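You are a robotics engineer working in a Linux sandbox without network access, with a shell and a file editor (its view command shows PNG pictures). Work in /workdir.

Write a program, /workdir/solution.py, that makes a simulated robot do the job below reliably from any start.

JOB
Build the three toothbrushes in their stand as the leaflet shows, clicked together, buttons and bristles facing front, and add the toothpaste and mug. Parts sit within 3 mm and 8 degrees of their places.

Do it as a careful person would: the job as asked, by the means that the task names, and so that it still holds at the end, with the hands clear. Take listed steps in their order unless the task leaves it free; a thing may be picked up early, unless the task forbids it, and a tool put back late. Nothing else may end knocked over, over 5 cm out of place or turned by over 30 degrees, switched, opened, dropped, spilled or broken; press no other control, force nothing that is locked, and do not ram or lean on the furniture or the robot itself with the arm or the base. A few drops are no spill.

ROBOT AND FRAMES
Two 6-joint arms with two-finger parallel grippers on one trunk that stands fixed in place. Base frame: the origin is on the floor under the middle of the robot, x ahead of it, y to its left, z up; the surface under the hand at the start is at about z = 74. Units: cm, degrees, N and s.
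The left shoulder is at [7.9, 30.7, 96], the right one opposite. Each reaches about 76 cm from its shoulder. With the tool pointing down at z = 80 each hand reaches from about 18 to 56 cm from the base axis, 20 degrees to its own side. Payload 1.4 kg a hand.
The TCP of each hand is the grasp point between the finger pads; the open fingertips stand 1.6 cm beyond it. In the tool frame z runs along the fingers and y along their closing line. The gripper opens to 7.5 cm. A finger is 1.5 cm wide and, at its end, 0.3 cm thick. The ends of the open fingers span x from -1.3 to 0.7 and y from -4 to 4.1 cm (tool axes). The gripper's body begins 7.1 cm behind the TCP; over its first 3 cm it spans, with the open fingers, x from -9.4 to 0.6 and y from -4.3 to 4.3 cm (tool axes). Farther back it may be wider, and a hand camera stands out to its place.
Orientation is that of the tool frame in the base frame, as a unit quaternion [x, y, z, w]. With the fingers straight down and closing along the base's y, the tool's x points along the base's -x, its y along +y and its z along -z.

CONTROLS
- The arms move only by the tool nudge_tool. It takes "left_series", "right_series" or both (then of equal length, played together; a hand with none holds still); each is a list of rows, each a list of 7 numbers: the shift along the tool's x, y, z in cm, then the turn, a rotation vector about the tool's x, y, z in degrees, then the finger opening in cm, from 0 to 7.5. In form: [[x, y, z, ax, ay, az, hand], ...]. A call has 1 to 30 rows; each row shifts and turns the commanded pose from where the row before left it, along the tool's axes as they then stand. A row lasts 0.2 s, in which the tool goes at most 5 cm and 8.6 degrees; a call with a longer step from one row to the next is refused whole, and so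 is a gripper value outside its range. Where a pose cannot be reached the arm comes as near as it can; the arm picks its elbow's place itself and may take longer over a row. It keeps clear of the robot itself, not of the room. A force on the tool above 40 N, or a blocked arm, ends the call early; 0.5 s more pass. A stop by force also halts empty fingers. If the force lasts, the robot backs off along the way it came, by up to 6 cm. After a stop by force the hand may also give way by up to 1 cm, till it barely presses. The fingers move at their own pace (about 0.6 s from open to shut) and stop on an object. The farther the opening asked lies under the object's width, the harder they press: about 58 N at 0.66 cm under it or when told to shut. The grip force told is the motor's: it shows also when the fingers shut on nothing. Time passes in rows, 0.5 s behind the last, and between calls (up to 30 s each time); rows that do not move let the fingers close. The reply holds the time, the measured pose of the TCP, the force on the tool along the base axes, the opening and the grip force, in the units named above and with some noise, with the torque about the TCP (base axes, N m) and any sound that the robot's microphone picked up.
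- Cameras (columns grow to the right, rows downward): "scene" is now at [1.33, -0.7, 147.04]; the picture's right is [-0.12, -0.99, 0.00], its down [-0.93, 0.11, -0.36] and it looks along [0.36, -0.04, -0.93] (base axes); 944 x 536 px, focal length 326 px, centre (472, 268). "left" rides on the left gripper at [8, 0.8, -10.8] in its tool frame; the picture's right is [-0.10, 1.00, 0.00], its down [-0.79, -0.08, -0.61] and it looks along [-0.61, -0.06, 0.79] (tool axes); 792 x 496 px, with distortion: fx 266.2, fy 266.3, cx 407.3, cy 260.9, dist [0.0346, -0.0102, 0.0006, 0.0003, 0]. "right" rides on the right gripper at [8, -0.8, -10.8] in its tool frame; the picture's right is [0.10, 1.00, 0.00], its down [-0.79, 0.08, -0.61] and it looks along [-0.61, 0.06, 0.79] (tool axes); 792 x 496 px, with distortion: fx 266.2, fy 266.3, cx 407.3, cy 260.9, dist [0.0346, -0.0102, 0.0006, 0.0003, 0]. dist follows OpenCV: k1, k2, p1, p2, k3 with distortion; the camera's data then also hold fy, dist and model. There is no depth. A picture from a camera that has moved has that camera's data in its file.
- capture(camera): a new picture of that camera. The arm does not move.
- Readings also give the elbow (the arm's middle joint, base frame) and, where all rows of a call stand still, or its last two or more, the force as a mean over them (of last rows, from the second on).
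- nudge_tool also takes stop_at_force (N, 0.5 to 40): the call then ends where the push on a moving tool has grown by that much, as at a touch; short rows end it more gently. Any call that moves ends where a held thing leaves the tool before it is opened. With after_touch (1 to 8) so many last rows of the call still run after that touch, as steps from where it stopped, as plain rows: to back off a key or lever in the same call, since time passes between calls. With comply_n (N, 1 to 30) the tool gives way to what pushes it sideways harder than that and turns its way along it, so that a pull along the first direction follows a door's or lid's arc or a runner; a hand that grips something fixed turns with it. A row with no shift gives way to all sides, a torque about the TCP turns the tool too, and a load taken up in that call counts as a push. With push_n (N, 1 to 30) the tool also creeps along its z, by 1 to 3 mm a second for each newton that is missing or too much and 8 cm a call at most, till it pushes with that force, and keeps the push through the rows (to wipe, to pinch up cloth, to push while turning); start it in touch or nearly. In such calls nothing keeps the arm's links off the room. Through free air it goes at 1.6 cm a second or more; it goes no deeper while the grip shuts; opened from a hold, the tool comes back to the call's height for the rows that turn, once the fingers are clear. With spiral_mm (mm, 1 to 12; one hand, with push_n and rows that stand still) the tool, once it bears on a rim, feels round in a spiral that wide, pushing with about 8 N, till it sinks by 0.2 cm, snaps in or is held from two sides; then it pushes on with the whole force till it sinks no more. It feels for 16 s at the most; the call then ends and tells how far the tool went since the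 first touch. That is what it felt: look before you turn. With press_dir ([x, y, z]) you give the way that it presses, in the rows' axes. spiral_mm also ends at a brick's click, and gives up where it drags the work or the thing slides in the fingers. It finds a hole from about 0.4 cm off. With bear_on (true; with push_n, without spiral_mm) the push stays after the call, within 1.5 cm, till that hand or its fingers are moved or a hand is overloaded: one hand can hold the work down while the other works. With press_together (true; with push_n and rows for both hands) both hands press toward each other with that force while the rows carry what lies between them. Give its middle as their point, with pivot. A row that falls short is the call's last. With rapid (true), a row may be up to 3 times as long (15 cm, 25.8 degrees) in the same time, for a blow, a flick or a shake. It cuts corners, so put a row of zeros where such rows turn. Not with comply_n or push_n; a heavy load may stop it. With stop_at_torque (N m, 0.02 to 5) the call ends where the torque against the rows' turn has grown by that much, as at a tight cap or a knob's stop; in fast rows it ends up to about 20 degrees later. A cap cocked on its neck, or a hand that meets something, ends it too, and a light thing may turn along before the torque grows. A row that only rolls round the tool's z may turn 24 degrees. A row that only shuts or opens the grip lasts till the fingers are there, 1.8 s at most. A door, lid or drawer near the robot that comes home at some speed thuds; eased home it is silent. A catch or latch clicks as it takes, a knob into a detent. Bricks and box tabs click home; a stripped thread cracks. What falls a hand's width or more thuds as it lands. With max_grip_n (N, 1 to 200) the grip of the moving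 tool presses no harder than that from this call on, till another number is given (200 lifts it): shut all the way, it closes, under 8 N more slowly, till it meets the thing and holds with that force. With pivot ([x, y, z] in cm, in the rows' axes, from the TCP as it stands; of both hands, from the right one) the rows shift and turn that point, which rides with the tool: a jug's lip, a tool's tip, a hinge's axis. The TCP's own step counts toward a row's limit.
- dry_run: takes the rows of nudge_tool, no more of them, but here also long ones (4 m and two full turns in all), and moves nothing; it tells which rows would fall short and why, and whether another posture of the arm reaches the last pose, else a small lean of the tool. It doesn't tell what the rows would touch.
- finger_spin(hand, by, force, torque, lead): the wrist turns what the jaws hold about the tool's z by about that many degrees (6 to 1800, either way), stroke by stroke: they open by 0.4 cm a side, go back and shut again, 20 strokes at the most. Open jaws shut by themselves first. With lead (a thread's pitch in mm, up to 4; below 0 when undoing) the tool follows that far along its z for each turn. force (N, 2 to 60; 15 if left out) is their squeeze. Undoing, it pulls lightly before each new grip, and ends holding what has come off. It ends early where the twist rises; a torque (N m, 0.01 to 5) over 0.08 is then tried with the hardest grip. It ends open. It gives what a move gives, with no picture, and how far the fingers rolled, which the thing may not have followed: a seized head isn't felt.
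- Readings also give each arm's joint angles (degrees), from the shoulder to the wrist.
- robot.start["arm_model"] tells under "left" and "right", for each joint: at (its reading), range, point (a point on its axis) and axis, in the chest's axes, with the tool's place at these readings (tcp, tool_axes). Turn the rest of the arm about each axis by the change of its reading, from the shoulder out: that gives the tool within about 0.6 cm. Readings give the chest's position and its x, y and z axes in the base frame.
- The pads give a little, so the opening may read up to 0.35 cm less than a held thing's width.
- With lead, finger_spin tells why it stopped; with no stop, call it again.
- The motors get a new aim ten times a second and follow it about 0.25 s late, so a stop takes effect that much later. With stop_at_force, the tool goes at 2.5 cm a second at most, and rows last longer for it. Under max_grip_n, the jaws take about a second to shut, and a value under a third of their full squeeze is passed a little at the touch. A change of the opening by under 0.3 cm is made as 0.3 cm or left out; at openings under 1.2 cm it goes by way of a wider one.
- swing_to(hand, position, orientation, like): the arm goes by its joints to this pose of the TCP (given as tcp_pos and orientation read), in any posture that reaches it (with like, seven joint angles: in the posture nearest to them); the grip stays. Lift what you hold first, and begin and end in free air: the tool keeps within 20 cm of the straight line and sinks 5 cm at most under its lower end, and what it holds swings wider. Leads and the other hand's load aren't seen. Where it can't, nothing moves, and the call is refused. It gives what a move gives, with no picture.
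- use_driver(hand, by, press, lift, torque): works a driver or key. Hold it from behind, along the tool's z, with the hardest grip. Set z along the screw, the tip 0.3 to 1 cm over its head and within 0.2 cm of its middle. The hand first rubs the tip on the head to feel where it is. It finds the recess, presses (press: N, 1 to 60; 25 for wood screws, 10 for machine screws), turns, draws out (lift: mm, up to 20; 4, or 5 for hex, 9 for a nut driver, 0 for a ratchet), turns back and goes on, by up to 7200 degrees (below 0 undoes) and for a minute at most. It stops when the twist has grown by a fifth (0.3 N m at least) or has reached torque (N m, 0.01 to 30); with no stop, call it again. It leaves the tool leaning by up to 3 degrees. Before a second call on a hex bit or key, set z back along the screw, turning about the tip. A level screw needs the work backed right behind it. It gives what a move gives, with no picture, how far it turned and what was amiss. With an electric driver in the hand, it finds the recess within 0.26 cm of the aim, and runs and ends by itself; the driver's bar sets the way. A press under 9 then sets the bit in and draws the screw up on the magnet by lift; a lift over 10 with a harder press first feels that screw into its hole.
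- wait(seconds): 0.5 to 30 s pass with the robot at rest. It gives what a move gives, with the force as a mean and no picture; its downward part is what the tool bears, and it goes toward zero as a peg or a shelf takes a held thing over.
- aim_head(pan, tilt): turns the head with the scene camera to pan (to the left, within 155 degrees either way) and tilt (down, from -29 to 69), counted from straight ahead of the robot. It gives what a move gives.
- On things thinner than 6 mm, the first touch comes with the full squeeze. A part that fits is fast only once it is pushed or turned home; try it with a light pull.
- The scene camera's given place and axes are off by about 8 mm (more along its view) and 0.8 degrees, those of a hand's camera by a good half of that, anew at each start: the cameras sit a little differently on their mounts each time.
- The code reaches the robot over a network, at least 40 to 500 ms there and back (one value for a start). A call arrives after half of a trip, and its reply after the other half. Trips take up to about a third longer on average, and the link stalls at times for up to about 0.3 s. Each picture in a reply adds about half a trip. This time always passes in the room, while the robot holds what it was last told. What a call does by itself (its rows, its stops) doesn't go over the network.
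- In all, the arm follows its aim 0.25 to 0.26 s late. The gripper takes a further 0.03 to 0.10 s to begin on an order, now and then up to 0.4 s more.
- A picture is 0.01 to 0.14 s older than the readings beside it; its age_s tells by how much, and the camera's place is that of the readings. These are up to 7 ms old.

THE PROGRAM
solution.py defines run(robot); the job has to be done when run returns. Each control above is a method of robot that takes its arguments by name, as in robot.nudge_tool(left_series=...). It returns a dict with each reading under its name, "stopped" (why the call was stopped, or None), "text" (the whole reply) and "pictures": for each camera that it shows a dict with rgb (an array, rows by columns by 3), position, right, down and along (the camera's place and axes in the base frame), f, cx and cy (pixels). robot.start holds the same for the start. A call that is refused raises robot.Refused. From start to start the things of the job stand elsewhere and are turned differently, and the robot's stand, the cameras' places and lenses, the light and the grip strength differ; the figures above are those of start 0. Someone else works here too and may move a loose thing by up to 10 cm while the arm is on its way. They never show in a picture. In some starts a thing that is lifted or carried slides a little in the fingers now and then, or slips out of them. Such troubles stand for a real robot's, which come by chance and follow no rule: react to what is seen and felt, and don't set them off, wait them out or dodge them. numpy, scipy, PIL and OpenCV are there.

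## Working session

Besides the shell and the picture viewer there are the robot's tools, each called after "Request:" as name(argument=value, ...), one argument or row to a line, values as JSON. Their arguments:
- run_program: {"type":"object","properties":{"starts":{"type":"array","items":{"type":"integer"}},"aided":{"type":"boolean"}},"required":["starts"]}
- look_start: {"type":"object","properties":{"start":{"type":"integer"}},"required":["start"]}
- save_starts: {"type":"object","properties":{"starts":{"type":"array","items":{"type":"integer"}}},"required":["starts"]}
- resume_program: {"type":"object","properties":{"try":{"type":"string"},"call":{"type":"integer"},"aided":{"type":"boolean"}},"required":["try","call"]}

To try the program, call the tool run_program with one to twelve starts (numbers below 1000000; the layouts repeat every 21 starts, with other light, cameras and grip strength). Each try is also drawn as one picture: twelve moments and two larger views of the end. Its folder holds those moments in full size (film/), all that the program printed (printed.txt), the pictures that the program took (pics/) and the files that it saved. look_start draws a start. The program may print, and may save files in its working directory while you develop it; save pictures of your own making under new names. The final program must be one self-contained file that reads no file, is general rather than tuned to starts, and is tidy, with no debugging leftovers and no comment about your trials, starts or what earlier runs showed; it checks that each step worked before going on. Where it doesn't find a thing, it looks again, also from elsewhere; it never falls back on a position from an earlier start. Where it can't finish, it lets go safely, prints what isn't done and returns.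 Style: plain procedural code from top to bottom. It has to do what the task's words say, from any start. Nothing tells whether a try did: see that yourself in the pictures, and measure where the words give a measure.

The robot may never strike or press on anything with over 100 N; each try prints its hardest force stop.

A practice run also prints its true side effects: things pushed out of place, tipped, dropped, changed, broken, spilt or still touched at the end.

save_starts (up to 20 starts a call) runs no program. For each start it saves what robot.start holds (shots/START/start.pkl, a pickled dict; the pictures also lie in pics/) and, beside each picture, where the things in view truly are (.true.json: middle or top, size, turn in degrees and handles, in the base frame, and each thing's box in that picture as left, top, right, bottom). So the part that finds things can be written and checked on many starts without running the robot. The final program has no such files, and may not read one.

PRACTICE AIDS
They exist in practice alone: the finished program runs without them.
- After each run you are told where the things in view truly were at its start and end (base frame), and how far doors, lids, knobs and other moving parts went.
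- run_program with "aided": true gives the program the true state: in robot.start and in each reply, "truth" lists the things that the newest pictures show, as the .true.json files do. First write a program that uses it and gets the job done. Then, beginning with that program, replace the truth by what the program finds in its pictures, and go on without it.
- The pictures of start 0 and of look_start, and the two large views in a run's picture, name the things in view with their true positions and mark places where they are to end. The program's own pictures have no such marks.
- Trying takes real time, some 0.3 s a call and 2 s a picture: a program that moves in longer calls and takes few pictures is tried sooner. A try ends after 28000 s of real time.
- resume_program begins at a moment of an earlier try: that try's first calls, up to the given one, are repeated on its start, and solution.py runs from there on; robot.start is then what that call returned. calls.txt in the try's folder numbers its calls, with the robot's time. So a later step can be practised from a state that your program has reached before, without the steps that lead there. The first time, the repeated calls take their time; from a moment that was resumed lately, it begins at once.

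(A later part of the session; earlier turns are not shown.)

```bash
cd /workdir/runs; ls; d=$(ls -d 014_start46*); grep -v "TEXT" $d/notes.txt | sed -n '150,420p' | cut -c1-170
```

```text
002_start1
004_start0
005_start10
005_start15
005_start4
006_start10
007_start10
008_start14
008_start33
008_start57
009_start14
009_start57
010_start21
010_start22
010_start23
010_start24
010_start25
010_start26
010_start27
010_start28
010_start29
010_start30
010_start31
011_start32
011_start34
011_start38
012_start24
012_start39
013_start24
013_start39
014_start44
014_start46
  SINK 242 0.3 short [-0.07  0.04  0.16]
  PRESS True calls 4 foot [-0.08 -0.    4.95]
  END placed True
== motor.t right turn 15 pitch 20 cost 1.0  call 249
  board 0.96 [-0.15  0.08 -0.02]
  see 252 True 0.91 [-0.14 -0.01  0.11  0.19] |true [ 0.21  0.22 -0.08] z74.8 t0 y1
  see 254 True 0.85 [-0.19  0.03  0.   -0.22] |true [ 0.18  0.04 -0.08] z74.8 t0 y1
  see 256 True 0.85 [ 0.1  -0.02  0.04  0.22] |true [ 0.18  0.14 -0.12] z74.8 t0 y1
  load 259 w 2.36 0.98 0.97 foot [-0.01 -0.    0.02] rot [0.21 0.1  0.53] |true [ 0.12  0.13 -0.12] z76.3 t1 y0
  load 263 w 2.36 0.96 0.93 foot [-0.01  0.02  0.  ] rot [ 0.12  0.04 -1.47] |true [ 0.12 -0.04 -0.01] z82.6 t1 y1
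  seat 1.00 0.84 stand [-0.03  0.02 -0.03] base [-0.07  0.  ] foot [ 0.03 -0.54  2.69]
  load 265 w 2.36 0.91 0.87 foot [-0.01  0.   -0.  ] rot [-0.01  0.27 -0.34] |true [ 0.13  0.03 -0.  ] z80.4 t1 y2
  seat 0.98 0.85 stand [ 0.01 -0.04  0.01] base [-0.07 -0.  ] foot [-0.01  0.16  0.46]
  load 267 w 2.36 0.91 0.91 foot [-0.01  0.   -0.01] rot [-0.04  0.29 -0.29] |true [ 0.07  0.   -0.01] z80.4 t0 y2
  seat 0.97 0.84 stand [-0.01  0.02  0.01] base [-0.07 -0.01] foot [-0.03  0.08  0.47]
  SINK 268 0 short [0.08 0.01 0.77]
  load 270 w 2.36 0.94 0.94 foot [0.01 0.02 0.  ] rot [ 0.16  0.16 -0.5 ] |true [ 0.07  0.06 -0.04] z81.1 t1 y2
  seat 0.97 0.80 stand [-0.02 -0.03 -0.  ] base [-0.05 -0.  ] foot [0.04 0.14 1.09]
  load 272 w 2.36 0.90 0.90 foot [-0.02 -0.01  0.  ] rot [-0.12  0.22 -0.27] |true [ 0.11 -0.01 -0.07] z80.5 t1 y2
  seat 0.97 0.81 stand [ 0.01  0.01 -0.01] base [-0.05 -0.01] foot [-0.   -0.16  0.53]
  load 274 w 2.36 0.96 0.93 foot [-0.02 -0.01 -0.  ] rot [-0.09  0.22 -0.1 ] |true [ 0.1  -0.02 -0.03] z80.5 t1 y2
  seat 0.97 0.86 stand [0.01 0.04 0.01] base [-0.05 -0.  ] foot [-0.01 -0.04  0.49]
  SINK 276 0.2 short [0.06 0.08 0.77]
  load 278 w 2.36 0.97 0.91 foot [-0.01  0.    0.01] rot [ 0.03  0.21 -0.41] |true [ 0.08  0.06 -0.06] z81.2 t1 y3
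  seat 0.97 0.74 stand [-0.02 -0.07  0.01] base [0.   0.03] foot [0.03 0.07 1.22]
  load 280 w 2.36 0.90 0.91 foot [-0.01 -0.   -0.  ] rot [-0.13  0.18 -0.27] |true [ 0.06 -0.06 -0.08] z80.4 t1 y3
  seat 0.98 0.95 stand [ 0.02  0.02 -0.02] base [-0.    0.02] foot [0.02 0.06 0.45]
  SINK 282 0.3 short [-0.02 -0.02  0.2 ]
  PRESS True calls 3 foot [-0.13 -0.01  4.92]
  END placed True
== motor.p right turn 15 pitch 20 cost 0.9  call 288
  board 1.00 [ 0.  0. -0.]
  see 291 True 0.95 [-0.08  0.06  0.04  0.33] |true [ 0.08  0.23 -0.01] z74.8 t0 y1
  see 293 True 0.81 [-0.18 -0.03  0.09  0.03] |true [ 0.13  0.06 -0.1 ] z74.8 t0 y1
  see 295 True 0.88 [ 0.01  0.03  0.04 -0.06] |true [ 0.09  0.07 -0.14] z74.8 t0 y1
  load 298 w 2.36 0.99 0.99 foot [-0.09 -0.04 -0.26] rot [-0.19  0.28  0.43] |true [ 0.18  0.08 -0.25] z76.6 t1 y0
  load 302 w 2.34 1.00 1.00 foot [ 0.03  0.07 -0.05] rot [ 0.63  0.07 -0.9 ] |true [ 0.06 -0.11 -0.08] z82.7 t1 y2
  seat 1.00 0.73 stand [-0.03  0.11 -0.04] base [0.08 0.01] foot [-0.01 -0.19  2.76]
  load 304 w 2.34 0.95 0.97 foot [-0.    0.   -0.02] rot [-0.02  0.2  -0.35] |true [0.01 0.12 0.02] z80.2 t1 y2
  seat 0.99 0.81 stand [ 0.07 -0.14  0.01] base [0.08 0.02] foot [0.08 0.26 0.26]
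  load 306 w 2.32 0.96 0.90 foot [-0.04  0.   -0.04] rot [-0.07  0.46  0.45] |true [ 0.05 -0.04 -0.06] z80.2 t1 y2
  seat 0.99 0.94 stand [-0.01  0.06  0.03] base [0.08 0.02] foot [-0.16  0.09  0.24]
  load 308 w 2.32 0.94 0.96 foot [ 0.    0.02 -0.03] rot [0.19 0.03 0.29] |true [ 0.08  0.01 -0.04] z80.7 t1 y2
  seat 0.99 0.85 stand [ 0.   -0.01 -0.01] base [0.08 0.02] foot [-0.01 -0.2   0.71]
  SINK 309 0 short [-0.    0.04  0.19]
  PRESS True calls 3 foot [-0.1  -0.04  4.94]
  END placed True
== head.t right turn 90 pitch 20 cost 6.2 relay [ 50. -48.] call 316
  board 0.93 [0.2  0.04 0.54]
  see 318 True 0.96 [-0.11 -0.13  0.15 -0.16] |true [ 0.05 -0.   -0.17] z74.8 t0 y1
  see 320 True 0.87 [ 0.05 -0.11 -0.02  0.96] |true [ 0.16  0.05 -0.15] z74.8 t0 y-0
  see 322 True 0.86 [-0.11  0.06  0.01 -0.65] |true [ 0.1  -0.07 -0.16] z74.8 t0 y0
  load 325 w 1.04 0.98 1.00 foot [-0.1  -0.09 -0.42] rot [-1.1   0.11  0.29] |true [ 0.09  0.1  -0.49] z75.9 t4 y-2
  load 329 w 1.04 1.00 0.98 foot [ 0.06  0.03 -0.09] rot [ 0.14 -0.16  0.37] |true [ 0.33  0.22 -0.39] z75.7 t5 y-3
  SINK 331 short [ 0.09 -0.06  0.64]
  END placed False
== head.t right turn -90 pitch 20 cost 0.5  call 334
  see 337 True 0.94 [ 0.11  0.26 -0.05 -4.35] |true [ 0.43  0.18 -0.  ] z74.0 t0 y2
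  see 339 True 0.86 [-0.02 -0.04  0.02  2.51] |true [ 0.39  0.16 -0.02] z74.0 t0 y-1
  load 342 w 1.14 1.00 1.00 foot [ 0.04 -0.02 -0.01] rot [-0.86 -0.13  0.09] |true [ 0.36  0.15 -0.01] z75.7 t0 y0
  load 345 w 1.14 1.00 1.00 foot [-0.13 -0.02  0.1 ] rot [-0.19  0.21  0.16] |true [ 0.29 -0.02 -0.03] z91.8 t0 y1
  seat 1.00 0.76 stand [ 0.12 -0.02 -0.06] base [0.08 0.07] foot [-0.4   0.65  2.7 ]
  load 347 w 1.14 0.97 0.95 foot [-0.09 -0.01  0.09] rot [-0.05  0.15  0.04] |true [ 0.4  -0.14 -0.12] z89.5 t1 y1
  seat 1.00 0.81 stand [0.01 0.04 0.01] base [0.07 0.07] foot [-0.02 -0.11  0.38]
  SINK 348 0 short [-0.01 -0.01  0.18]
  PRESS True calls 2 foot [-0.02  0.   13.41]
  END placed True
== head.p right turn 90 pitch 20 cost 6.2 relay [ 50. -48.] call 353
  board 0.98 [ 0.14  0.18 -1.55]
  see 355 True 0.98 [ 0.09 -0.11  0.14  0.23] |true [ 0.04  0.11 -0.16] z74.8 t0 y1
  see 357 True 0.84 [-0.09 -0.05 -0.04  0.8 ] |true [ 0.09  0.02 -0.11] z74.8 t0 y-0
  see 359 True 0.84 [-0.02  0.01 -0.    0.14] |true [ 0.07  0.01 -0.11] z74.8 t0 y-0
  load 362 w 1.16 1.00 1.00 foot [-0.04 -0.04  0.05] rot [-0.48  0.05  0.5 ] |true [ 0.14  0.03 -0.14] z76.7 t1 y-2
  load 366 w 1.16 0.97 1.00 foot [-0.07 -0.01  0.07] rot [-0.08  0.1   0.34] |true [ 0.42  0.19 -0.28] z76.3 t1 y-2
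  SINK 368 short [-0.07 -0.17  0.49]
  END placed False
== head.p right turn -90 pitch 20 cost 0.6  call 371
  see 374 True 0.77 [ 0.08  0.07 -0.08 -3.01] |true [0.42 0.19 0.03] z74.0 t0 y1
  see 376 True 0.80 [ 0.04 -0.02  0.05  1.01] |true [ 0.45  0.16 -0.02] z74.0 t0 y0
  see 378 True 0.79 [ 0.    0.02 -0.01  0.14] |true [ 0.47  0.18 -0.01] z74.0 t0 y0
  see 380 True 0.83 [-0.03  0.05  0.04  0.02] |true [ 0.48  0.25 -0.05] z74.0 t0 y0
  load 383 w 1.16 1.00 1.00 foot [ 0.09  0.02 -0.09] rot [ 0.01 -0.21 -0.27] |true [0.51 0.19 0.04] z75.8 t1 y0
  load 387 w 1.16 0.97 0.92 foot [-0.13 -0.03  0.09] rot [-0.45  0.2  -0.67] |true [ 0.35 -0.   -0.04] z91.8 t0 y1
  seat 1.00 0.81 stand [ 0.   -0.05 -0.03] base [0.11 0.06] foot [-0.36  0.43  2.6 ]
  load 389 w 1.16 0.92 0.93 foot [-0.11 -0.01  0.09] rot [ 0.24  0.15 -0.49] |true [ 0.46 -0.1  -0.03] z89.8 t1 y2
  seat 0.99 0.70 stand [-0.06  0.1  -0.04] base [0.1  0.05] foot [-0.19 -0.08  0.62]
  load 391 w 1.16 0.94 0.92 foot [-0.1  -0.01  0.1 ] rot [ 0.15  0.16 -0.44] |true [ 0.27  0.05 -0.14] z89.8 t1 y1
  seat 1.00 0.71 stand [ 0.11 -0.11  0.06] base [0.15 0.07] foot [0.19 0.2  0.56]
  load 393 w 1.16 0.86 0.87 foot [-0.1  -0.01  0.1 ] rot [ 0.15  0.16 -0.47] |true [ 0.42 -0.15 -0.08] z89.8 t0 y1
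  seat 0.99 0.72 stand [-0.08  0.08 -0.04] base [0.11 0.06] foot [ 0.   -0.13  0.65]
  SINK 394 0 short [ 0.17 -0.03  0.13]
  PRESS True calls 2 foot [-0.14 -0.08 13.34]
  END placed True
== head.o right turn 90 pitch 20 cost 5.8 relay [32. -6.] call 399
  board 0.99 [0.05 0.08 0.8 ]
  see 401 True 0.95 [-0.01  0.    0.05 -0.02] |true [ 0.04  0.04 -0.07] z74.8 t0 y0
  see 403 True 0.77 [ 0.08 -0.06  0.02 -0.05] |true [ 0.08  0.14 -0.1 ] z74.8 t0 y0
  see 405 True 0.78 [-0.08  0.01 -0.01  0.64] |true [ 0.06  0.05 -0.09] z74.8 t0 y-0
  load 408 w 1.12 1.00 1.00 foot [-0.05 -0.01  0.03] rot [0.03 0.06 0.31] |true [ 0.05  0.02 -0.14] z76.6 t1 y-1
  load 412 w 1.12 0.89 1.00 foot [ 0.12  0.05 -0.12] rot [ 0.33 -0.27 -1.89] |true [ 0.29 -0.4   0.08] z76.4 t1 y1
  SINK 414 short [ 0.11 -0.05  0.18]
  END placed False
== head.o left turn -90 pitch 30 cost 0.6  call 417
  see 420 True 0.93 [ 0.24 -0.17 -0.05  1.43] |true [ 0.09 -0.1   0.  ] z74.0 t0 y0
  see 422 True 0.78 [0.02 0.3  0.24 0.37] |true [ 0.07 -0.4  -0.24] z74.0 t0 y-0
  see 424 True 0.76 [ 0.04 -0.06 -0.04  5.18] |true [ 0.03 -0.35 -0.2 ] z74.0 t0 y-5
  see 426 True 0.78 [-0.1  -0.11 -0.07  0.75] |true [ 0.11 -0.23 -0.14] z74.0 t0 y-6
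  load 429 w 1.14 1.00 0.98 foot [-0.13 -0.03  0.03] rot [-0.21  0.21 -0.54] |true [ 0.14 -0.37 -0.24] z76.2 t0 y-6
  load 433 w 1.14 0.97 1.00 foot [-0.04  0.01  0.02] rot [ 0.05  0.04 -0.19] |true [ 0.29 -0.19 -0.25] z91.3 t0 y-6
  seat 0.97 0.88 stand [0.18 0.14 0.05] base [0.07 0.06] foot [-0.14  0.14  2.22]
  load 435 w 1.14 0.93 0.95 foot [-0.05 -0.01  0.01] rot [-0.27  0.06 -0.14] |true [ 0.53 -0.06 -0.21] z89.8 t0 y-6
  seat 1.00 0.88 stand [-0.03 -0.01  0.01] base [0.08 0.05] foot [ 0.08 -0.    0.65]
  SINK 436 0 short [ 0.35 -0.42  0.77]
  load 438 w 1.14 0.95 0.95 foot [-0.04 -0.01  0.01] rot [-0.27  0.07 -0.15] |true [ 0.55 -0.04 -0.21] z90.1 t1 y-6
  seat 1.00 0.86 stand [-0.04 -0.02 -0.04] base [0.01 0.03] foot [0.24 0.27 0.99]
  load 440 w 1.14 0.98 0.91 foot [-0.05 -0.    0.05] rot [-0.13  0.09 -0.23] |true [ 0.52 -0.01 -0.25] z89.6 t0 y-6
  seat 1.00 0.85 stand [-0.04 -0.05  0.06] base [0.01 0.02] foot [0.21 0.01 0.53]
  load 442 w 1.14 0.83 0.79 foot [-0.02  0.    0.03] rot [-0.08  0.04 -0.18] |true [ 0.45 -0.11 -0.22] z89.3 t0 y-6
  seat 0.99 0.88 stand [ 0.04  0.02 -0.01] base [0.04 0.02] foot [-0.06  0.05  0.23]
  SINK 444 0.2 short [ 0.52 -0.17  0.84]
  load 446 w 1.14 0.95 0.89 foot [-0.06 -0.    0.05] rot [-0.15  0.11 -0.29] |true [ 0.47 -0.04 -0.3 ] z90.2 t1 y-7
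  seat 1.00 0.88 stand [0.03 0.01 0.02] base [0.05 0.02] foot [0.33 0.68 1.23]
  load 448 w 1.14 0.90 0.93 foot [ 0.01 -0.    0.  ] rot [-0.26  0.   -0.01] |true [ 0.49 -0.11 -0.29] z89.8 t1 y-6
  seat 1.00 0.77 stand [ 0.02  0.04 -0.03] base [-0.08  0.03] foot [-0.11 -0.23  0.75]
  load 450 w 1.14 0.90 0.91 foot [-0.03 -0.01  0.02] rot [-0.29  0.05 -0.09] |true [ 0.56 -0.04 -0.3 ] z89.6 t0 y-6
  seat 1.00 0.87 stand [-0.05 -0.04 -0.02] base [0.02 0.02] foot [0.14 0.06 0.54]
  load 452 w 1.12 0.83 0.86 foot [-0.01 -0.01  0.02] rot [-0.5   0.03 -0.06] |true [ 0.49 -0.14 -0.33] z89.5 t0 y-6
  seat 0.98 0.86 stand [0.06 0.06 0.01] base [0.03 0.01] foot [-0.07  0.13  0.46]
  SINK 454 0.3 short [ 0.18 -0.05  0.07]
  PRESS False calls 4 foot [-0.34 -1.19 13.52]
  load 460 w 1.12 1.00 0.95 foot [-0.02 -0.01  0.02] rot [-0.4   0.01 -0.03] |true [ 0.56 -0.01 -0.25] z89.3 t4 y-6
  seat 1.00 0.90 stand [-0.06 -0.07 -0.02] base [0.08 0.03] foot [0.39 1.06 0.34]
  load 462 w 1.12 0.95 0.95 foot [ 0.02 -0.01 -0.02] rot [-0.26 -0.01  0.09] |true [ 0.47 -0.11 -0.26] z89.5 t0 y-7
  seat 0.99 0.86 stand [0.04 0.04 0.03] base [0.07 0.02] foot [-0.08  0.07  0.43]
  SINK 464 0.4 short [ 0.23 -0.22  0.8 ]
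  load 466 w 1.12 1.00 0.98 foot [ 0.02 -0.   -0.02] rot [-0.11 -0.05  0.15] |true [ 0.63 -0.   -0.29] z89.6 t2 y-7
  seat 1.00 0.87 stand [-0.09 -0.08  0.01] base [ 0.02 -0.01] foot [0.44 0.1  0.64]
  load 468 w 1.12 0.88 0.90 foot [ 0.01  0.   -0.02] rot [ 0.13 -0.    0.13] |true [ 0.38 -0.12 -0.26] z89.9 t0 y-8
  seat 0.97 0.83 stand [ 0.1   0.09 -0.01] base [ 0.02 -0.02] foot [-0.09  0.14  0.83]
  load 470 w 1.12 0.98 0.97 foot [ 0.02 -0.01 -0.01] rot [-0.06  0.01  0.09] |true [ 0.59 -0.03 -0.25] z89.3 t0 y-7
  seat 1.00 0.88 stand [-0.05 -0.03  0.01] base [ 0.   -0.01] foot [0.06 0.09 0.29]
  SINK 472 0.5 short [ 0.05 -0.07  0.21]
  PRESS False calls 5 foot [-0.44 -0.96 13.39]
  load 480 w 1.12 0.98 0.95 foot [-0.01 -0.02  0.02] rot [-0.46 -0.01  0.01] |true [ 0.06 -0.49 -0.29] z76.4 t0 y-8
  SINK 482 short [-0.04 -0.21  0.47]
  END placed False
== head.o left turn -90 pitch 30 cost 0.6  call 485
  see 487 True 0.82 [ 0.1  -0.43 -0.09 -7.66] |true [ 0.1  -0.13  0.04] z74.0 t0 y-1
  see 489 True 0.80 [-0.12  0.12  0.2   0.58] |true [ 0.23 -0.25 -0.16] z74.0 t0 y-2
  load 492 w 1.06 1.00 1.00 foot [-0.14 -0.04  0.14] rot [-0.47  0.24  0.18] |true [ 0.11 -0.38 -0.22] z76.2 t1 y-2
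  load 496 w 1.06 1.00 1.00 foot [-0.06 -0.    0.04] rot [-0.26  0.1   0.02] |true [ 0.49 -0.03 -0.21] z91.2 t0 y-2
  seat 1.00 0.84 stand [ 0.   -0.03  0.04] base [ 0.04 -0.02] foot [ 0.19 -0.77  2.09]
  load 498 w 1.06 0.96 0.98 foot [-0.03 -0.    0.02] rot [-0.19  0.07  0.22] |true [ 0.46 -0.12 -0.27] z89.4 t0 y-2
  seat 0.97 0.84 stand [0.05 0.1  0.03] base [ 0.02 -0.05] foot [0.14 0.18 0.29]
  load 500 w 1.06 0.92 0.94 foot [-0.06 -0.    0.03] rot [-0.16  0.13  0.25] |true [ 0.53 -0.06 -0.27] z89.9 t1 y-2
  seat 0.99 0.88 stand [-0.03 -0.01 -0.03] base [ 0.07 -0.04] foot [-0.04  0.07  0.82]
  SINK 501 0 short [ 0.31 -0.22  0.82]
  load 503 w 1.06 0.98 1.00 foot [-0.03 -0.02  0.02] rot [-0.59  0.04 -0.21] |true [ 0.52  0.03 -0.32] z89.6 t1 y-1
  seat 0.99 0.83 stand [-0.02 -0.08  0.05] base [ 0.05 -0.04] foot [0.3  0.18 0.55]
  load 505 w 1.06 0.92 0.94 foot [-0.03  0.01 -0.  ] rot [ 0.22  0.03 -0.33] |true [ 0.52 -0.12 -0.29] z89.9 t0 y-1
  seat 1.00 0.86 stand [ 0.01  0.02 -0.02] base [ 0.07 -0.04] foot [0.   0.11 0.84]
  SINK 507 0.2 short [ 0.34 -0.22  0.83]
  load 509 w 1.04 0.94 0.98 foot [-0.04 -0.    0.02] rot [-0.16  0.08 -0.28] |true [ 0.51 -0.12 -0.31] z90.0 t2 y-1
  seat 1.00 0.90 stand [-0.01  0.03  0.  ] base [ 0.1  -0.05] foot [0.15 0.35 0.96]
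  load 511 w 1.04 0.90 0.92 foot [-0.04  0.    0.  ] rot [ 0.09  0.08 -0.14] |true [ 0.47 -0.15 -0.27] z89.8 t1 y0
  seat 0.99 0.86 stand [ 0.05  0.04 -0.03] base [ 0.08 -0.05] foot [0.03 0.08 0.74]
  SINK 513 0.3 short [-0.04  0.07 -0.09]
  PRESS False calls 4 foot [-0.22 -0.94 13.49]
  load 519 w 1.04 0.96 0.96 foot [-0.1  -0.01  0.05] rot [-0.24  0.16 -0.29] |true [ 0.62 -0.04 -0.34] z89.2 t4 y1
  seat 1.00 0.88 stand [-0.1  -0.08  0.05] base [0.12 0.  ] foot [0.39 1.02 0.28]
  load 521 w 1.04 0.92 0.98 foot [-0.02 -0.01 -0.01] rot [-0.1   0.06 -0.06] |true [ 0.54 -0.12 -0.34] z89.6 t1 y-0
  seat 0.97 0.86 stand [ 0.05  0.07 -0.02] base [0.08 0.05] foot [-0.01  0.24  0.6 ]
  load 523 w 1.04 0.98 1.00 foot [ 0.02  0.   -0.02] rot [ 0.11 -0.02  0.04] |true [ 0.56 -0.07 -0.27] z89.4 t1 y1
  seat 1.00 0.86 stand [ 0.   -0.03  0.  ] base [0.06 0.05] foot [ 0.04 -0.09  0.44]
  SINK 525 0.4 short [0.06 0.01 0.25]
  PRESS False calls 4 foot [-0.21 -0.92 13.57]
  load 531 w 1.04 0.98 0.98 foot [-0.02 -0.   -0.  ] rot [-0.04  0.05 -0.02] |true [ 0.5  -0.16 -0.37] z88.7 t6 y1
  seat 0.98 0.89 stand [0.05 0.04 0.03] base [0.05 0.06] foot [ 0.35  1.23 -0.2 ]
  load 533 w 1.04 0.92 0.98 foot [-0.02 -0.01  0.01] rot [-0.16  0.07  0.1 ] |true [ 0.69 -0.11 -0.25] z89.9 t1 y1
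  seat 1.00 0.85 stand [-0.01  0.04 -0.08] base [-0.01  0.06] foot [-0.02 -0.2   0.95]
  load 535 w 1.04 0.96 0.96 foot [-0.01 -0.   -0.04] rot [ 0.05 -0.01 -0.21] |true [ 0.75  0.02 -0.27] z89.7 t1 y1
  seat 1.00 0.86 stand [-0.11 -0.13  0.02] base [0.03 0.08] foot [ 0.03 -0.1   0.68]
  SINK 537 0.5 short [-0.19  0.27 -0.58]
  PRESS False calls 4 foot [-0.2  -1.03 13.56]
  LOAD GONE 544 0.0
  END placed False
  SEARCH ['head.o']
  RELOCATE 549 head.o True [39.98 -6.29 74.7 ] tilt 90 |true [ 0.29 -0.1   0.  ] z74.0 t90 y-145
== mug.y left turn -15 pitch 20 cost 0.0  call 551
  see 553 True 0.96 [-0.1  -0.01  0.03 -0.  ] |true [ 0.02 -0.02 -0.08] z74.0 t0
  see 555 True 0.90 [0.05 0.14 0.01 0.  ] |true [-0.02 -0.16 -0.09] z74.0 t0
  see 557 True 0.96 [-0.01 -0.06  0.01 -0.  ] |true [-0.02 -0.1  -0.1 ] z74.0 t0
  load 560 w 5.56 1.00 1.00 foot [-0.05 -0.01 -0.05] rot [ 0.02  0.03 -0.  ] |true [ 0.03 -0.2  -0.07] z75.9 t1
  load 563 w 5.56 1.00 1.00 foot [-0.02 -0.    0.03] rot [-0.04 -0.01 -0.  ] |true [ 0.04 -0.1  -0.05] z79.2 t1
  seat 0.97 stand [-0.04  0.07  0.01] base [0. 0.] foot [-0.19 -0.22  2.51]
  load 565 w 5.56 1.00 1.00 foot [-0.    0.    0.01] rot [ 0.   -0.04  0.  ] |true [ 0.05 -0.07 -0.09] z77.2 t0
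  seat 0.97 stand [-0.05  0.    0.04] base [0. 0.] foot [-0.04  0.09  0.49]
  SINK 566 0 short [0.12 0.16 0.03]
  SINK 567 short [0.05 0.01 0.16]
  END placed True
== tube.b left turn 0 pitch 20 cost 0.4  call 570
  see 572 True 0.87 [ 0.    0.17 -0.12  1.28] |true [-0.03 -0.14  0.12] z74.0 t0 y2
  see 574 True 0.73 [ 0.   -0.    0.16 -1.43] |true [-0.03 -0.14 -0.04] z74.0 t0 y3
  see 576 True 0.86 [0.02 0.03 0.06 0.28] |true [-0.03 -0.17 -0.1 ] z74.0 t0 y3
  see 578 True 0.52 [ 0.03 -0.01 -0.01  0.24] |true [-0.04 -0.19 -0.09] z74.0 t0 y3
  load 581 w 1.2 0.66 0.76 foot [ 0.09  0.11 -0.21] rot [ 0.64 -0.37  0.08] |true [-0.05 -0.13  0.02] z75.6 t2 y4
  load 585 w 0.92 0.34 0.57 foot [ 0.75  0.08 -1.1 ] rot [  0.25  -3.62 -10.9 ] |true [-0.17  0.41  0.62] z78.9 t3 y11
  seat 0.99 stand [ 0.14 -0.17  0.04] base [0. 0.] foot [-0.82 -0.08  1.57]
  load 587 w 0.62 0.33 0.49 foot [ 0.01 -0.33 -0.96] rot [-1.8   0.2   1.56] |true [-0.01  0.3   0.89] z77.1 t1 y10
  seat 0.97 stand [-0.04 -0.03  0.05] base [0. 0.] foot [-0.09  0.36 -0.66]
  load 589 w 0.62 0.56 0.36 foot [ 0.02 -0.12 -0.06] rot [-0.8  -0.08 -0.73] |true [-0.06  0.3   1.  ] z78.4 t2 y11
  seat 1.00 stand [-0.   -0.01 -0.07] base [0. 0.] foot [ 0.09 -0.03  0.65]
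  SINK 590 0 short [-0.1  -0.01  0.  ]
  SINK 591 short [ 0.03 -0.05  0.06]
  END placed True
real 1924 cpu 60
FINAL sleeve.t True |true [0.2 0.  0. ] z74.8 t0
FINAL sleeve.p True |true [0.1 0.  0. ] z74.8 t0
FINAL sleeve.o True |true [0.1 0.  0. ] z74.8 t0
FINAL battery.t True 
FINAL battery.p True 
FINAL battery.o True 
FINAL motor.t True |true [0.2 0.  0. ] z78.8 t0 y4
FINAL motor.p True |true [0.1 0.  0. ] z78.8 t0 y2
FINAL motor.o True |true [0.1 0.  0. ] z78.8 t0 y22
FINAL head.t True |true [0.4 0.  0.1] z87.4 t0 y1
FINAL head.p True |true [0.3 0.  0.1] z87.3 t0 y1
FINAL head.o False |true [ 0.3 -6.3  0.1] z87.3 t0 y1
FINAL mug.y True |true [ 0.1  -0.   -0.05] z74.8 t0
FINAL tube.b True |true [ 0. -0.  0.] z74.8 t0 y9
```

```bash
cd /workdir/runs; d=$(ls -d 014_start44*); grep -E "^==|END|PRESS|FAILED|GONE|SEARCH|RELOC|FINAL|SINK" $d/notes.txt | cut -c1-120 | awk '/SINK/{printf "%s ", $NF; next} {print}' | head -150
```

```text
== sleeve.t left turn -45 pitch 50 cost 2.4  call 35
0.77] 0.88] 0.97] 0.99] ] 0.17]   END placed False
== sleeve.t left turn -45 pitch 50 cost 2.4  call 84
0.79] 0.86] ] 0.83] ] 0.21]   END placed False
== sleeve.t left turn -45 pitch 50 cost 2.4  call 135
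0.75] 0.31] ]   END placed True
== sleeve.p left turn -15 pitch 50 cost 2.5  call 164
0.14] 0.23]   END placed True
== sleeve.o right turn 45 pitch 50 cost 2.4  call 183
0.86] -0.14] -0.02]   END placed True
== battery.t left turn -15 pitch 50 cost 2.3  call 212
-0.05] ]   END placed True
== battery.p left turn -15 pitch 50 cost 2.3  call 232
0.85] -0.29] -0.28]   END placed True
== battery.o right turn 30 pitch 50 cost 2.3  call 261
0.09] 0.19]   END placed True
== motor.t left turn 75 pitch 50 cost 3.5  call 282
0.75] 0.64] 0.68] 1.01] 0.99] 1.12]   END placed False
== motor.t left turn 75 pitch 50 cost 2.9  call 342
0.78] 0.57] 0.36]   PRESS True calls 3 foot [ 0.13 -0.13  4.94]
  END placed True
== motor.p right turn 150 pitch 62 cost 5.4  call 380
0.09]   PRESS True calls 3 foot [0.09 0.16 4.8 ]
  END placed True
== motor.o right turn 120 pitch 50 cost 2.4  call 402
]   PRESS True calls 3 foot [-0.11  0.05  4.61]
  END placed True
== head.t left turn 90 pitch 54 cost 3.3  call 424
  TAKE FAILED width 3.02
  END placed False
== head.t left turn 90 pitch 54 cost 3.3  call 437
  TAKE FAILED width 3.02
  END placed False
== head.t left turn 90 pitch 54 cost 3.3  call 447
  TAKE FAILED width 3.02
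  END placed False
== head.t left turn 90 pitch 54 cost 3.3  call 458
  TAKE FAILED width 3.02
  END placed False
== head.t left turn 90 pitch 54 cost 3.3  call 469
  TAKE FAILED width 3.02
  END placed False
== head.t left turn 90 pitch 54 cost 3.3  call 480
-0.06]   PRESS False calls 3 foot [ 0.55  0.88 13.59]
0.66] 0.64] 0.63] 0.68] 1.09]   END placed False
== head.p left turn 90 pitch 58 cost 4.1  call 544
  TAKE FAILED width 3.02
  END placed False
== head.p left turn 90 pitch 54 cost 4.5  call 555
  TAKE FAILED width 3.02
  END placed False
== head.p left turn 90 pitch 54 cost 4.5  call 564
  TAKE FAILED width 3.02
  END placed False
== head.p left turn 90 pitch 54 cost 4.5  call 573
  TAKE FAILED width 3.02
  END placed False
== head.p left turn 90 pitch 54 cost 4.5  call 582
  TAKE FAILED width 3.02
  END placed False
== head.p left turn 90 pitch 54 cost 4.5  call 591
  TAKE FAILED width 3.02
  END placed False
== mug.y left turn 0 pitch 20 cost 5.7 relay [50.  0.] call 602
  TAKE FAILED width 7.28
  END placed False
== mug.y left turn 0 pitch 20 cost 5.7 relay [50.  0.] call 609
0.13]   END placed False
== mug.y right turn 60 pitch 37 cost 0.7  call 626
0.09] ]   END placed True
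== tube.b left turn 180 pitch 20 cost 8.2 relay [38.  0.] call 648
]   END placed False
== tube.b right turn -90 pitch 50 cost 3.1  call 669
0.43] 1.26] 0.27] 1.24] 0.23] 1.25] 0.29] 1.35] ] 1.33] 0.04]   END placed False
== tube.b right turn -90 pitch 50 cost 3.1  call 736
0.29] 1.27] ] 1.29] 0.14] ] 0.25] 1.17] 0.35] 1.34] 0.08]   END placed False
  GONE 797 tube.b
  GONE 799 tube.b
  RELOCATE 799 tube.b True [37.03 -1.92 74.  ] tilt 0 |true [0.24 0.41 0.  ] z74.0 t0 y1
== tube.b right turn 90 pitch 50 cost 3.3  call 799
0.79] 0.64] 0.28] 1.27] 0.13] 1.13] 0.32] 1.35] 0.12]   END placed False
  GONE 863 tube.b
  GONE 865 tube.b
  RELOCATE 865 tube.b True [36.59 -2.83 74.  ] tilt 0 |true [0.23 0.4  0.  ] z74.0 t0 y3
== tube.b right turn 90 pitch 50 cost 3.4  call 865
0.14] 1.24] 0.16] 1.14] 0.15] 1.11] 0.22] 1.04] ] 0.99] 0.05]   END placed False
  GONE 924 tube.b
  GONE 926 tube.b
  RELOCATE 926 tube.b True [36.24 -4.55 74.  ] tilt 0 |true [ 0.2   0.37 -0.  ] z74.0 t0 y1
== tube.b right turn -90 pitch 50 cost 3.7  call 926
0.65] 0.18] 1.22] 0.18] 1.17] 0.26] 1.13] 0.16] 1.15] 0.22]   END placed False
  GONE 983 tube.b
  GONE 985 tube.b
  RELOCATE 985 tube.b True [36.51 -5.87 74.  ] tilt 0 |true [ 0.2   0.47 -0.  ] z74.0 t0 y-0
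FINAL sleeve.t True |true [ 0.1  -0.12  0.  ] z74.8 t0
FINAL sleeve.p True |true [ 0.01 -0.06  0.  ] z74.8 t0
FINAL sleeve.o True |true [0.12 0.   0.  ] z74.8 t0
FINAL battery.t True 
FINAL battery.p True 
FINAL battery.o True 
FINAL motor.t True |true [ 0.1  -0.12  0.  ] z78.8 t0 y1
FINAL motor.p True |true [ 0.01 -0.06  0.  ] z78.8 t0 y3
FINAL motor.o True |true [0.12 0.   0.  ] z78.8 t0 y-3
FINAL head.t False |true [-24.8  -23.22 -12.5 ] z74.8 t0 y-5
FINAL head.p False |true [-23.49 -17.06 -12.5 ] z74.8 t0 y-5
FINAL head.o False |true [-22.18 -10.9  -12.5 ] z74.8 t0 y-5
FINAL mug.y True |true [-0.1  -0.07 -0.05] z74.8 t0
FINAL tube.b False |true [-29.37   2.37  -0.8 ] z74.0 t0 y-71
```

```bash
cd /workdir/runs; d=$(ls -d 014_start44*); grep -v TEXT $d/notes.txt | awk '/call 35$/{p=1} /call 84$/{p=0} /call 424$/{p=1} /call 447$/{p=0} /call 480$/{p=1} /call 544$/{p=0} /call 602$/{p=1} /call 609$/{p=0} /call 669$/{p=1} /call 736$/{p=0} p' | cut -c1-135 | head -150
```

```text
== sleeve.t left turn -45 pitch 50 cost 2.4  call 35
  see 37 True 0.95 [-0.23  0.11  0.07 -0.  ] |true [ 0.29  0.1  -0.06] z74.0 t0
  see 39 True 0.81 [ 0.1   0.13 -0.03 -0.  ] |true [ 0.2  -0.03 -0.03] z74.0 t0
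  see 41 True 0.93 [ 0.01 -0.09  0.   -0.  ] |true [ 0.2   0.06 -0.04] z74.0 t0
  load 44 w 2.24 1.00 1.00 foot [ 0.03 -0.04 -0.03] rot [-0.42 -0.02  0.  ] |true [ 0.12  0.1  -0.1 ] z76.0 t1
  load 47 w 2.24 1.00 1.00 foot [ 0.01  0.01 -0.03] rot [-0.23  0.01 -0.  ] |true [-0.06 -0.1  -0.25] z78.9 t0
  seat 0.97 stand [ 0.15 -0.    0.27] base [0. 0.] foot [-0.07  0.03  2.08]
  load 49 w 2.24 0.94 0.98 foot [-0.03  0.01  0.08] rot [ 0.36  0.18 -0.  ] |true [ 0.17 -0.15 -0.23] z77.6 t1
  seat 0.96 stand [-0.04  0.05 -0.1 ] base [0. 0.] foot [ 0.04 -0.09  0.77]
  SINK 50 0 short [0.15 0.04 0.77]
  load 52 w 2.24 0.94 0.98 foot [-0.    0.01  0.07] rot [ 0.36  0.13 -0.  ] |true [ 0.07 -0.01 -0.26] z77.3 t1
  seat 0.96 stand [ 0.01 -0.09  0.05] base [0. 0.] foot [-0.09 -0.13  0.63]
  load 54 w 2.24 0.92 0.94 foot [-0.02  0.    0.  ] rot [ 0.01  0.15 -0.  ] |true [ 0.11 -0.2  -0.25] z77.6 t0
  seat 0.96 stand [-0.    0.09 -0.  ] base [0. 0.] foot [0.12 0.06 0.83]
  load 56 w 2.24 0.90 0.98 foot [-0.03  0.01  0.02] rot [0.16 0.14 0.  ] |true [ 0.08 -0.02 -0.25] z77.5 t0
  seat 0.96 stand [-0.01 -0.02 -0.04] base [0. 0.] foot [-0.03  0.07  0.75]
  SINK 58 0.2 short [ 0.37 -0.18  0.88]
  load 60 w 2.24 0.94 0.98 foot [-0.01  0.01 -0.01] rot [ 0.09  0.15 -0.  ] |true [ 0.01 -0.12 -0.25] z77.5 t1
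  seat 0.96 stand [ 0.01  0.   -0.  ] base [0. 0.] foot [-0.13 -0.38  0.77]
  load 62 w 2.24 0.90 0.98 foot [-0.03  0.    0.03] rot [0.13 0.14 0.  ] |true [ 0.11  0.02 -0.24] z77.5 t0
  seat 0.96 stand [-0.03 -0.04 -0.02] base [0. 0.] foot [-0.    0.06  0.75]
  SINK 64 0.3 short [ 0.52 -0.08  0.97]
  load 66 w 2.24 0.95 0.98 foot [-0.03  0.01  0.02] rot [ 0.13  0.17 -0.  ] |true [ 0.04 -0.12 -0.19] z77.6 t2
  seat 0.96 stand [0.04 0.03 0.  ] base [0. 0.] foot [ 0.03 -0.63  0.93]
  load 68 w 2.24 0.94 0.98 foot [ 0.01 -0.    0.01] rot [0.06 0.05 0.  ] |true [ 0.11 -0.   -0.25] z77.2 t0
  seat 0.95 stand [-0.03 -0.03  0.01] base [0. 0.] foot [-0.03  0.03  0.45]
  SINK 70 0.4 short [ 0.34 -0.13  0.99]
  load 72 w 2.24 1.00 1.00 foot [-0.    0.   -0.06] rot [-0.02 -0.05  0.  ] |true [ 0.02 -0.05 -0.15] z77.9 t1
  seat 0.96 stand [ 0.01  0.03 -0.01] base [0. 0.] foot [-0.15 -0.29  1.08]
  load 74 w 2.24 0.92 0.97 foot [0.   0.   0.07] rot [ 0.12  0.05 -0.  ] |true [ 0.1  -0.08 -0.3 ] z77.0 t0
  seat 0.95 stand [-0.01 -0.03  0.03] base [0. 0.] foot [ 0.02 -0.08  0.23]
  SINK 76 0.5 short [ 0.29 -0.02  0.8 ]
  load 79 w 2.24 1.00 1.00 foot [ 0.02 -0.    0.  ] rot [ 0.02 -0.06  0.  ] |true [0.21 0.1  0.01] z76.0 t0
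  SINK 81 short [-0.07 -0.07  0.17]
  END placed False
== head.t left turn 90 pitch 54 cost 3.3  call 424
  board 0.79 [-0.6  -0.12 -0.08]
  see 428 True 0.82 [-0.14 -0.34  0.19 -0.52] |true [-0.05  0.36 -0.21] z74.8 t0 y0
  see 430 True 0.57 [ 0.07 -0.5  -0.51 -0.68] |true [0.45 0.27 0.3 ] z74.8 t0 y1
  see 432 True 0.57 [-0.03 -0.62 -0.42 -0.09] |true [1.04 0.04 0.72] z74.8 t0 y1
  see 434 False 0.40 [ 0.  0.  0. -0.] |true [1.04 0.04 0.72] z74.8 t0 y1
  TAKE FAILED width 3.02
  END placed False
== head.t left turn 90 pitch 54 cost 3.3  call 437
  board 0.74 [-0.14  0.05  0.25]
  see 440 True 0.81 [-0.12 -0.44  0.26 -0.21] |true [ 0.13  0.49 -0.28] z74.8 t0 y-0
  see 442 True 0.65 [-0.09 -0.84 -0.46 -0.02] |true [0.9  0.15 0.18] z74.8 t0 y-0
  see 444 False 0.51 [-0.  0.  0.  0.] |true [0.9  0.15 0.18] z74.8 t0 y-0
  TAKE FAILED width 3.02
  END placed False
== head.t left turn 90 pitch 54 cost 3.3  call 480
  board 0.80 [-0.07  0.04 -0.33]
  see 482 True 0.83 [-0.15 -0.44  0.29 -0.35] |true [ 0.17  0.43 -0.31] z74.8 t0 y0
  see 484 True 0.69 [-0.12 -0.78 -0.46  0.03] |true [0.87 0.07 0.15] z74.8 t0 y0
  see 486 True 0.79 [-0.    0.84  0.45  0.17] |true [ 0.06  0.31 -0.29] z74.8 t0 y0
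  see 488 True 0.71 [ 0.02 -0.69 -0.48  0.06] |true [0.73 0.13 0.18] z74.8 t0 y-0
  load 491 w 1.12 0.66 0.93 foot [0.18 0.02 0.6 ] rot [-0.31  0.37  8.34] |true [ 0.55  0.12 -0.42] z76.7 t0 y-8
  load 495 w 1.12 1.00 0.98 foot [ 0.15 -0.02 -0.02] rot [-0.45 -0.23  0.73] |true [ 0.54 -0.   -0.4 ] z92.1 t2 y-9
  seat 1.00 0.94 stand [ 0.06 -0.11  0.21] base [-0.04 -0.06] foot [ 0.02 -0.07  2.98]
  load 497 w 1.12 0.98 1.00 foot [ 0.14  0.   -0.03] rot [ 0.15 -0.17 -0.96] |true [ 0.41 -0.2  -0.4 ] z89.4 t1 y-8
  seat 1.00 0.92 stand [ 0.05  0.02 -0.01] base [-0.13  0.07] foot [0.05 0.03 0.31]
  SINK 498 0 short [-0.    0.01 -0.06]
  PRESS False calls 3 foot [ 0.55  0.88 13.59]
  load 503 w 1.12 0.96 0.92 foot [ 0.1   0.   -0.04] rot [ 0.   -0.16 -0.69] |true [ 0.35 -0.16 -0.42] z88.1 t6 y-8
  seat 1.00 0.84 stand [ 0.1  -0.01  0.04] base [ 0.02 -0.08] foot [-0.26 -1.46 -0.91]
  load 505 w 1.12 1.00 1.00 foot [ 0.1  -0.   -0.02] rot [ 0.23 -0.13  0.51] |true [ 0.55  0.03 -0.38] z89.6 t1 y-9
  seat 0.99 0.88 stand [-0.2  -0.06 -0.03] base [-0.12  0.01] foot [-0.19  0.08  0.48]
  load 507 w 1.12 1.00 0.98 foot [ 0.1  -0.   -0.02] rot [ 0.2  -0.13  0.51] |true [ 0.34 -0.08 -0.36] z89.5 t0 y-8
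  seat 1.00 0.90 stand [0.05 0.01 0.04] base [-0.11  0.01] foot [0.21 0.05 0.43]
  load 509 w 1.12 1.00 0.98 foot [ 0.1   0.   -0.02] rot [ 0.27 -0.14  0.52] |true [ 0.39 -0.07 -0.35] z90.0 t1 y-9
  seat 1.00 0.90 stand [-0.04 -0.03 -0.03] base [-0.12  0.01] foot [-0.15  0.01  0.85]
  SINK 511 0.2 short [ 0.13 -0.31  0.66]
  load 513 w 1.12 1.00 1.00 foot [ 0.1   0.   -0.02] rot [ 0.28 -0.13  0.48] |true [ 0.3  -0.16 -0.42] z90.2 t2 y-9
  seat 0.99 0.89 stand [0.09 0.07 0.02] base [-0.08  0.02] foot [-0.19 -0.05  1.06]
  load 515 w 1.12 1.00 0.98 foot [ 0.07 -0.   -0.02] rot [-0.1  -0.13  0.35] |true [ 0.4   0.01 -0.3 ] z89.6 t1 y-9
  seat 1.00 0.88 stand [-0.07 -0.02 -0.03] base [-0.08  0.02] foot [-0.08 -0.18  0.5 ]
  load 517 w 1.12 1.00 1.00 foot [ 0.07 -0.   -0.01] rot [-0.06 -0.11  0.39] |true [ 0.24 -0.04 -0.33] z89.9 t0 y-9
  seat 1.00 0.91 stand [0.02 0.02 0.  ] base [-0.08  0.02] foot [0.1  0.03 0.71]
  SINK 519 0.3 short [ 0.01 -0.03  0.64]
  load 521 w 1.12 1.00 0.96 foot [ 0.07 -0.   -0.02] rot [-0.03 -0.12  0.4 ] |true [ 0.25 -0.   -0.4 ] z90.2 t2 y-9
  seat 0.99 0.90 stand [ 0.   -0.06  0.05] base [-0.06 -0.01] foot [-0.2   0.04  1.02]
  load 523 w 1.12 1.00 0.98 foot [ 0.04  0.   -0.01] rot [ 0.02 -0.07  0.02] |true [ 0.26 -0.08 -0.32] z90.0 t0 y-9
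  seat 1.00 0.90 stand [-0.02  0.07 -0.06] base [-0.07  0.03] foot [ 0.14 -0.09  0.81]
  load 525 w 1.12 1.00 0.98 foot [ 0.05 -0.   -0.01] rot [-0.06 -0.08  0.  ] |true [ 0.2  -0.01 -0.26] z89.6 t1 y-9
  seat 1.00 0.87 stand [ 0.01  0.   -0.  ] base [-0.07  0.02] foot [ 0.01 -0.04  0.45]
  SINK 527 0.4 short [0.07 0.02 0.63]
  load 529 w 1.12 1.00 0.98 foot [ 0.05 -0.   -0.01] rot [ 0.02 -0.09 -0.06] |true [ 0.18  0.06 -0.4 ] z90.1 t2 y-9
  seat 1.00 0.88 stand [ 0.02 -0.11  0.06] base [-0.05  0.02] foot [-0.15  0.09  0.93]
  load 531 w 1.12 0.98 0.98 foot [ 0.02 -0.   -0.01] rot [ 0.04 -0.06 -0.1 ] |true [ 0.26 -0.03 -0.34] z90.1 t1 y-9
  seat 1.00 0.90 stand [-0.04  0.02 -0.07] base [-0.07  0.04] foot [ 0.05 -0.1   0.93]
  load 533 w 1.12 0.98 0.94 foot [ 0.03 -0.   -0.01] rot [ 0.14 -0.08 -0.1 ] |true [ 0.18 -0.25 -0.29] z89.3 t1 y-9
  seat 0.99 0.92 stand [0.05 0.21 0.03] base [-0.09 -0.01] foot [ 0.05 -0.01  0.07]
  SINK 535 0.5 short [-0.05 -0.13  0.68]
  load 539 w 1.12 1.00 1.00 foot [ 0.03 -0.01 -0.01] rot [-0.07 -0.03  0.25] |true [ 0.42  0.25 -0.22] z77.6 t4 y-10
  SINK 541 short [ 0.21 -0.44  1.09]
  END placed False
== mug.y left turn 0 pitch 20 cost 5.7 relay [50.  0.] call 602
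  see 604 True 1.00 [ 0.18 -0.15 -0.03  0.  ] |true [0.35 0.14 0.07] z74.0 t0
  see 606 False 0.10 [-0.  0.  0.  0.] |true [ 0.05 -1.76  0.57] z73.9 t15
  TAKE FAILED width 7.28
  END placed False
== tube.b right turn -90 pitch 50 cost 3.1  call 669
  see 672 True 0.90 [ 0.29 -0.14  0.07  9.74] |true [ 0.26  0.   -0.07] z74.0 t0 y-6
  see 674 True 0.90 [-0.07 -0.01 -0.02 -2.34] |true [ 0.2   0.03 -0.04] z74.0 t0 y-4
  see 676 True 0.90 [-0.   -0.03 -0.   -4.89] |true [ 0.22  0.02 -0.04] z74.0 t0 y1
  see 678 True 0.92 [-0.08 -0.02 -0.   -1.86] |true [ 0.16  0.06 -0.04] z74.0 t0 y3
  load 681 w 4.5 0.46 0.92 foot [ 0.65 -0.12 -0.71] rot [ -1.35  -1.08 -11.02] |true [-0.22 -0.33  0.65] z75.6 t2 y14
  load 684 w 4.5 0.87 0.91 foot [-0.06 -0.01  0.05] rot [0.   0.41 1.12] |true [-0.63  0.02  0.41] z78.2 t1 y13
  seat 0.96 stand [ 0.1  -0.02  0.26] base [0. 0.] foot [-0.04  0.4   0.84]
  load 686 w 4.5 0.86 0.85 foot [-0.04  0.    0.03] rot [0.04 0.28 0.97] |true [-0.49 -0.05  0.36] z77.7 t1 y12
  seat 0.97 stand [-0.01  0.01  0.01] base [0. 0.] foot [ 0.09 -0.06  0.26]
  SINK 687 0 short [0.01 0.01 0.43]
  SINK 688 short [0.31 0.17 1.26]
  load 690 w 4.5 0.69 0.84 foot [-0.56 -0.02 -0.01] rot [0.01 3.12 1.81] |true [-0.61 -0.03  0.52] z78.4 t5 y11
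  seat 0.98 stand [-0.02  0.02 -0.01] base [0. 0.] foot [ 0.37 -1.07  0.96]
  load 692 w 4.5 0.89 0.91 foot [-0.06 -0.    0.05] rot [0.01 0.31 0.38] |true [-0.6  -0.01  0.39] z78.0 t1 y11
  seat 0.99 stand [ 0.01 -0.04  0.03] base [0. 0.] foot [ 0.   -0.14  0.5 ]
  load 694 w 4.5 0.88 0.86 foot [-0.04 -0.    0.03] rot [0.   0.26 0.37] |true [-0.66  0.02  0.41] z77.6 t1 y11
  seat 0.98 stand [ 0.03 -0.04  0.03] base [0. 0.] foot [ 0.03 -0.1   0.17]
  SINK 696 0.2 short [ 0.05 -0.09  0.27]
  SINK 697 short [0.39 0.05 1.24]
  load 699 w 4.5 0.85 0.87 foot [-0.31 -0.02 -0.03] rot [-0.12  1.16 -0.44] |true [-0.66 -0.04  0.53] z78.4 t4 y12
  seat 0.99 stand [-0.04 -0.   -0.02] base [0. 0.] foot [ 0.18 -0.93  0.9 ]
  load 701 w 4.5 0.87 0.85 foot [-0.14 -0.01  0.09] rot [-0.02  0.66  0.4 ] |true [-0.66 -0.01  0.37] z77.8 t2 y11
  seat 0.99 stand [ 0.03  0.01 -0.02] base [0. 0.] foot [ 0.07 -0.14  0.29]
  load 703 w 4.5 0.86 0.86 foot [-0.12 -0.01  0.07] rot [-0.03  0.59  0.26] |true [-0.66 -0.02  0.38] z78.2 t2 y11
  seat 0.97 stand [ 0.02  0.04 -0.  ] base [0. 0.] foot [0.1  0.1  0.69]
  load 705 w 4.5 0.87 0.86 foot [-0.13 -0.01  0.08] rot [0.02 0.6  0.45] |true [-0.58  0.03  0.4 ] z78.3 t1 y11
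  seat 1.00 stand [ 0.02 -0.03 -0.03] base [0. 0.] foot [-0.08  0.01  0.8 ]
  SINK 707 0.3 short [ 0.1  -0.17  0.23]
  SINK 708 short [ 0.49 -0.11  1.25]
  load 710 w 4.5 0.72 0.86 foot [-0.81 -0.13  0.17] rot [-0.47  4.26  1.55] |true [-0.54 -0.14  0.5 ] z77.7 t7 y10
  seat 0.96 stand [-0.08  0.2  -0.04] base [0. 0.] foot [ 0.74 -1.73  0.47]
  load 712 w 4.5 0.88 0.89 foot [-0.05 -0.02  0.06] rot [-0.04  0.19  0.58] |true [-0.65  0.16  0.26] z78.0 t0 y10
  seat 0.96 stand [-0.01 -0.19  0.12] base [0. 0.] foot [-0.13 -0.05  0.58]
  load 714 w 4.5 0.87 0.89 foot [-0.04 -0.01  0.06] rot [-0.04  0.16  0.59] |true [-0.7   0.08  0.31] z78.0 t0 y9
  seat 0.99 stand [ 0.01 -0.03 -0.01] base [0. 0.] foot [ 0.06 -0.01  0.54]
  SINK 716 0.4 short [ 0.07 -0.09  0.29]
  SINK 717 short [0.42 0.07 1.35]
  load 719 w 4.5 0.88 0.87 foot [-0.23 -0.01  0.01] rot [-0.03  0.83  0.14] |true [-0.64  0.02  0.41] z77.9 t3 y10
  seat 0.99 stand [-0.02 -0.    0.01] base [0. 0.] foot [ 0.25 -0.8   0.5 ]
  load 721 w 4.5 0.87 0.87 foot [-0.12 -0.02  0.06] rot [-0.07  0.46  0.03] |true [-0.7   0.01  0.28] z77.7 t1 y10
  seat 0.94 stand [ 0.08  0.08 -0.  ] base [0. 0.] foot [ 0.24 -0.12  0.27]
  load 723 w 4.5 0.89 0.90 foot [-0.12 -0.02  0.06] rot [-0.07  0.48 -0.13] |true [-0.61  0.06  0.32] z78.1 t1 y11
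  seat 0.97 stand [-0.05 -0.12  0.  ] base [0. 0.] foot [-0.16 -0.04  0.73]
  load 725 w 4.5 0.90 0.91 foot [-0.12 -0.02  0.06] rot [-0.07  0.5  -0.08] |true [-0.71  0.04  0.36] z78.1 t1 y11
  seat 0.96 stand [-0.   -0.01 -0.01] base [0. 0.] foot [-0.08  0.04  0.69]
  SINK 727 0.5 short [ 0.04 -0.1   0.4 ]
  SINK 728 short [ 0.45 -0.02  1.33]
  load 731 w 4.5 0.90 0.87 foot [-0.29  0.01 -0.03] rot [ 0.05  1.01 -1.13] |true [-0.07 -0.54  0.48] z77.2 t2 y12
```

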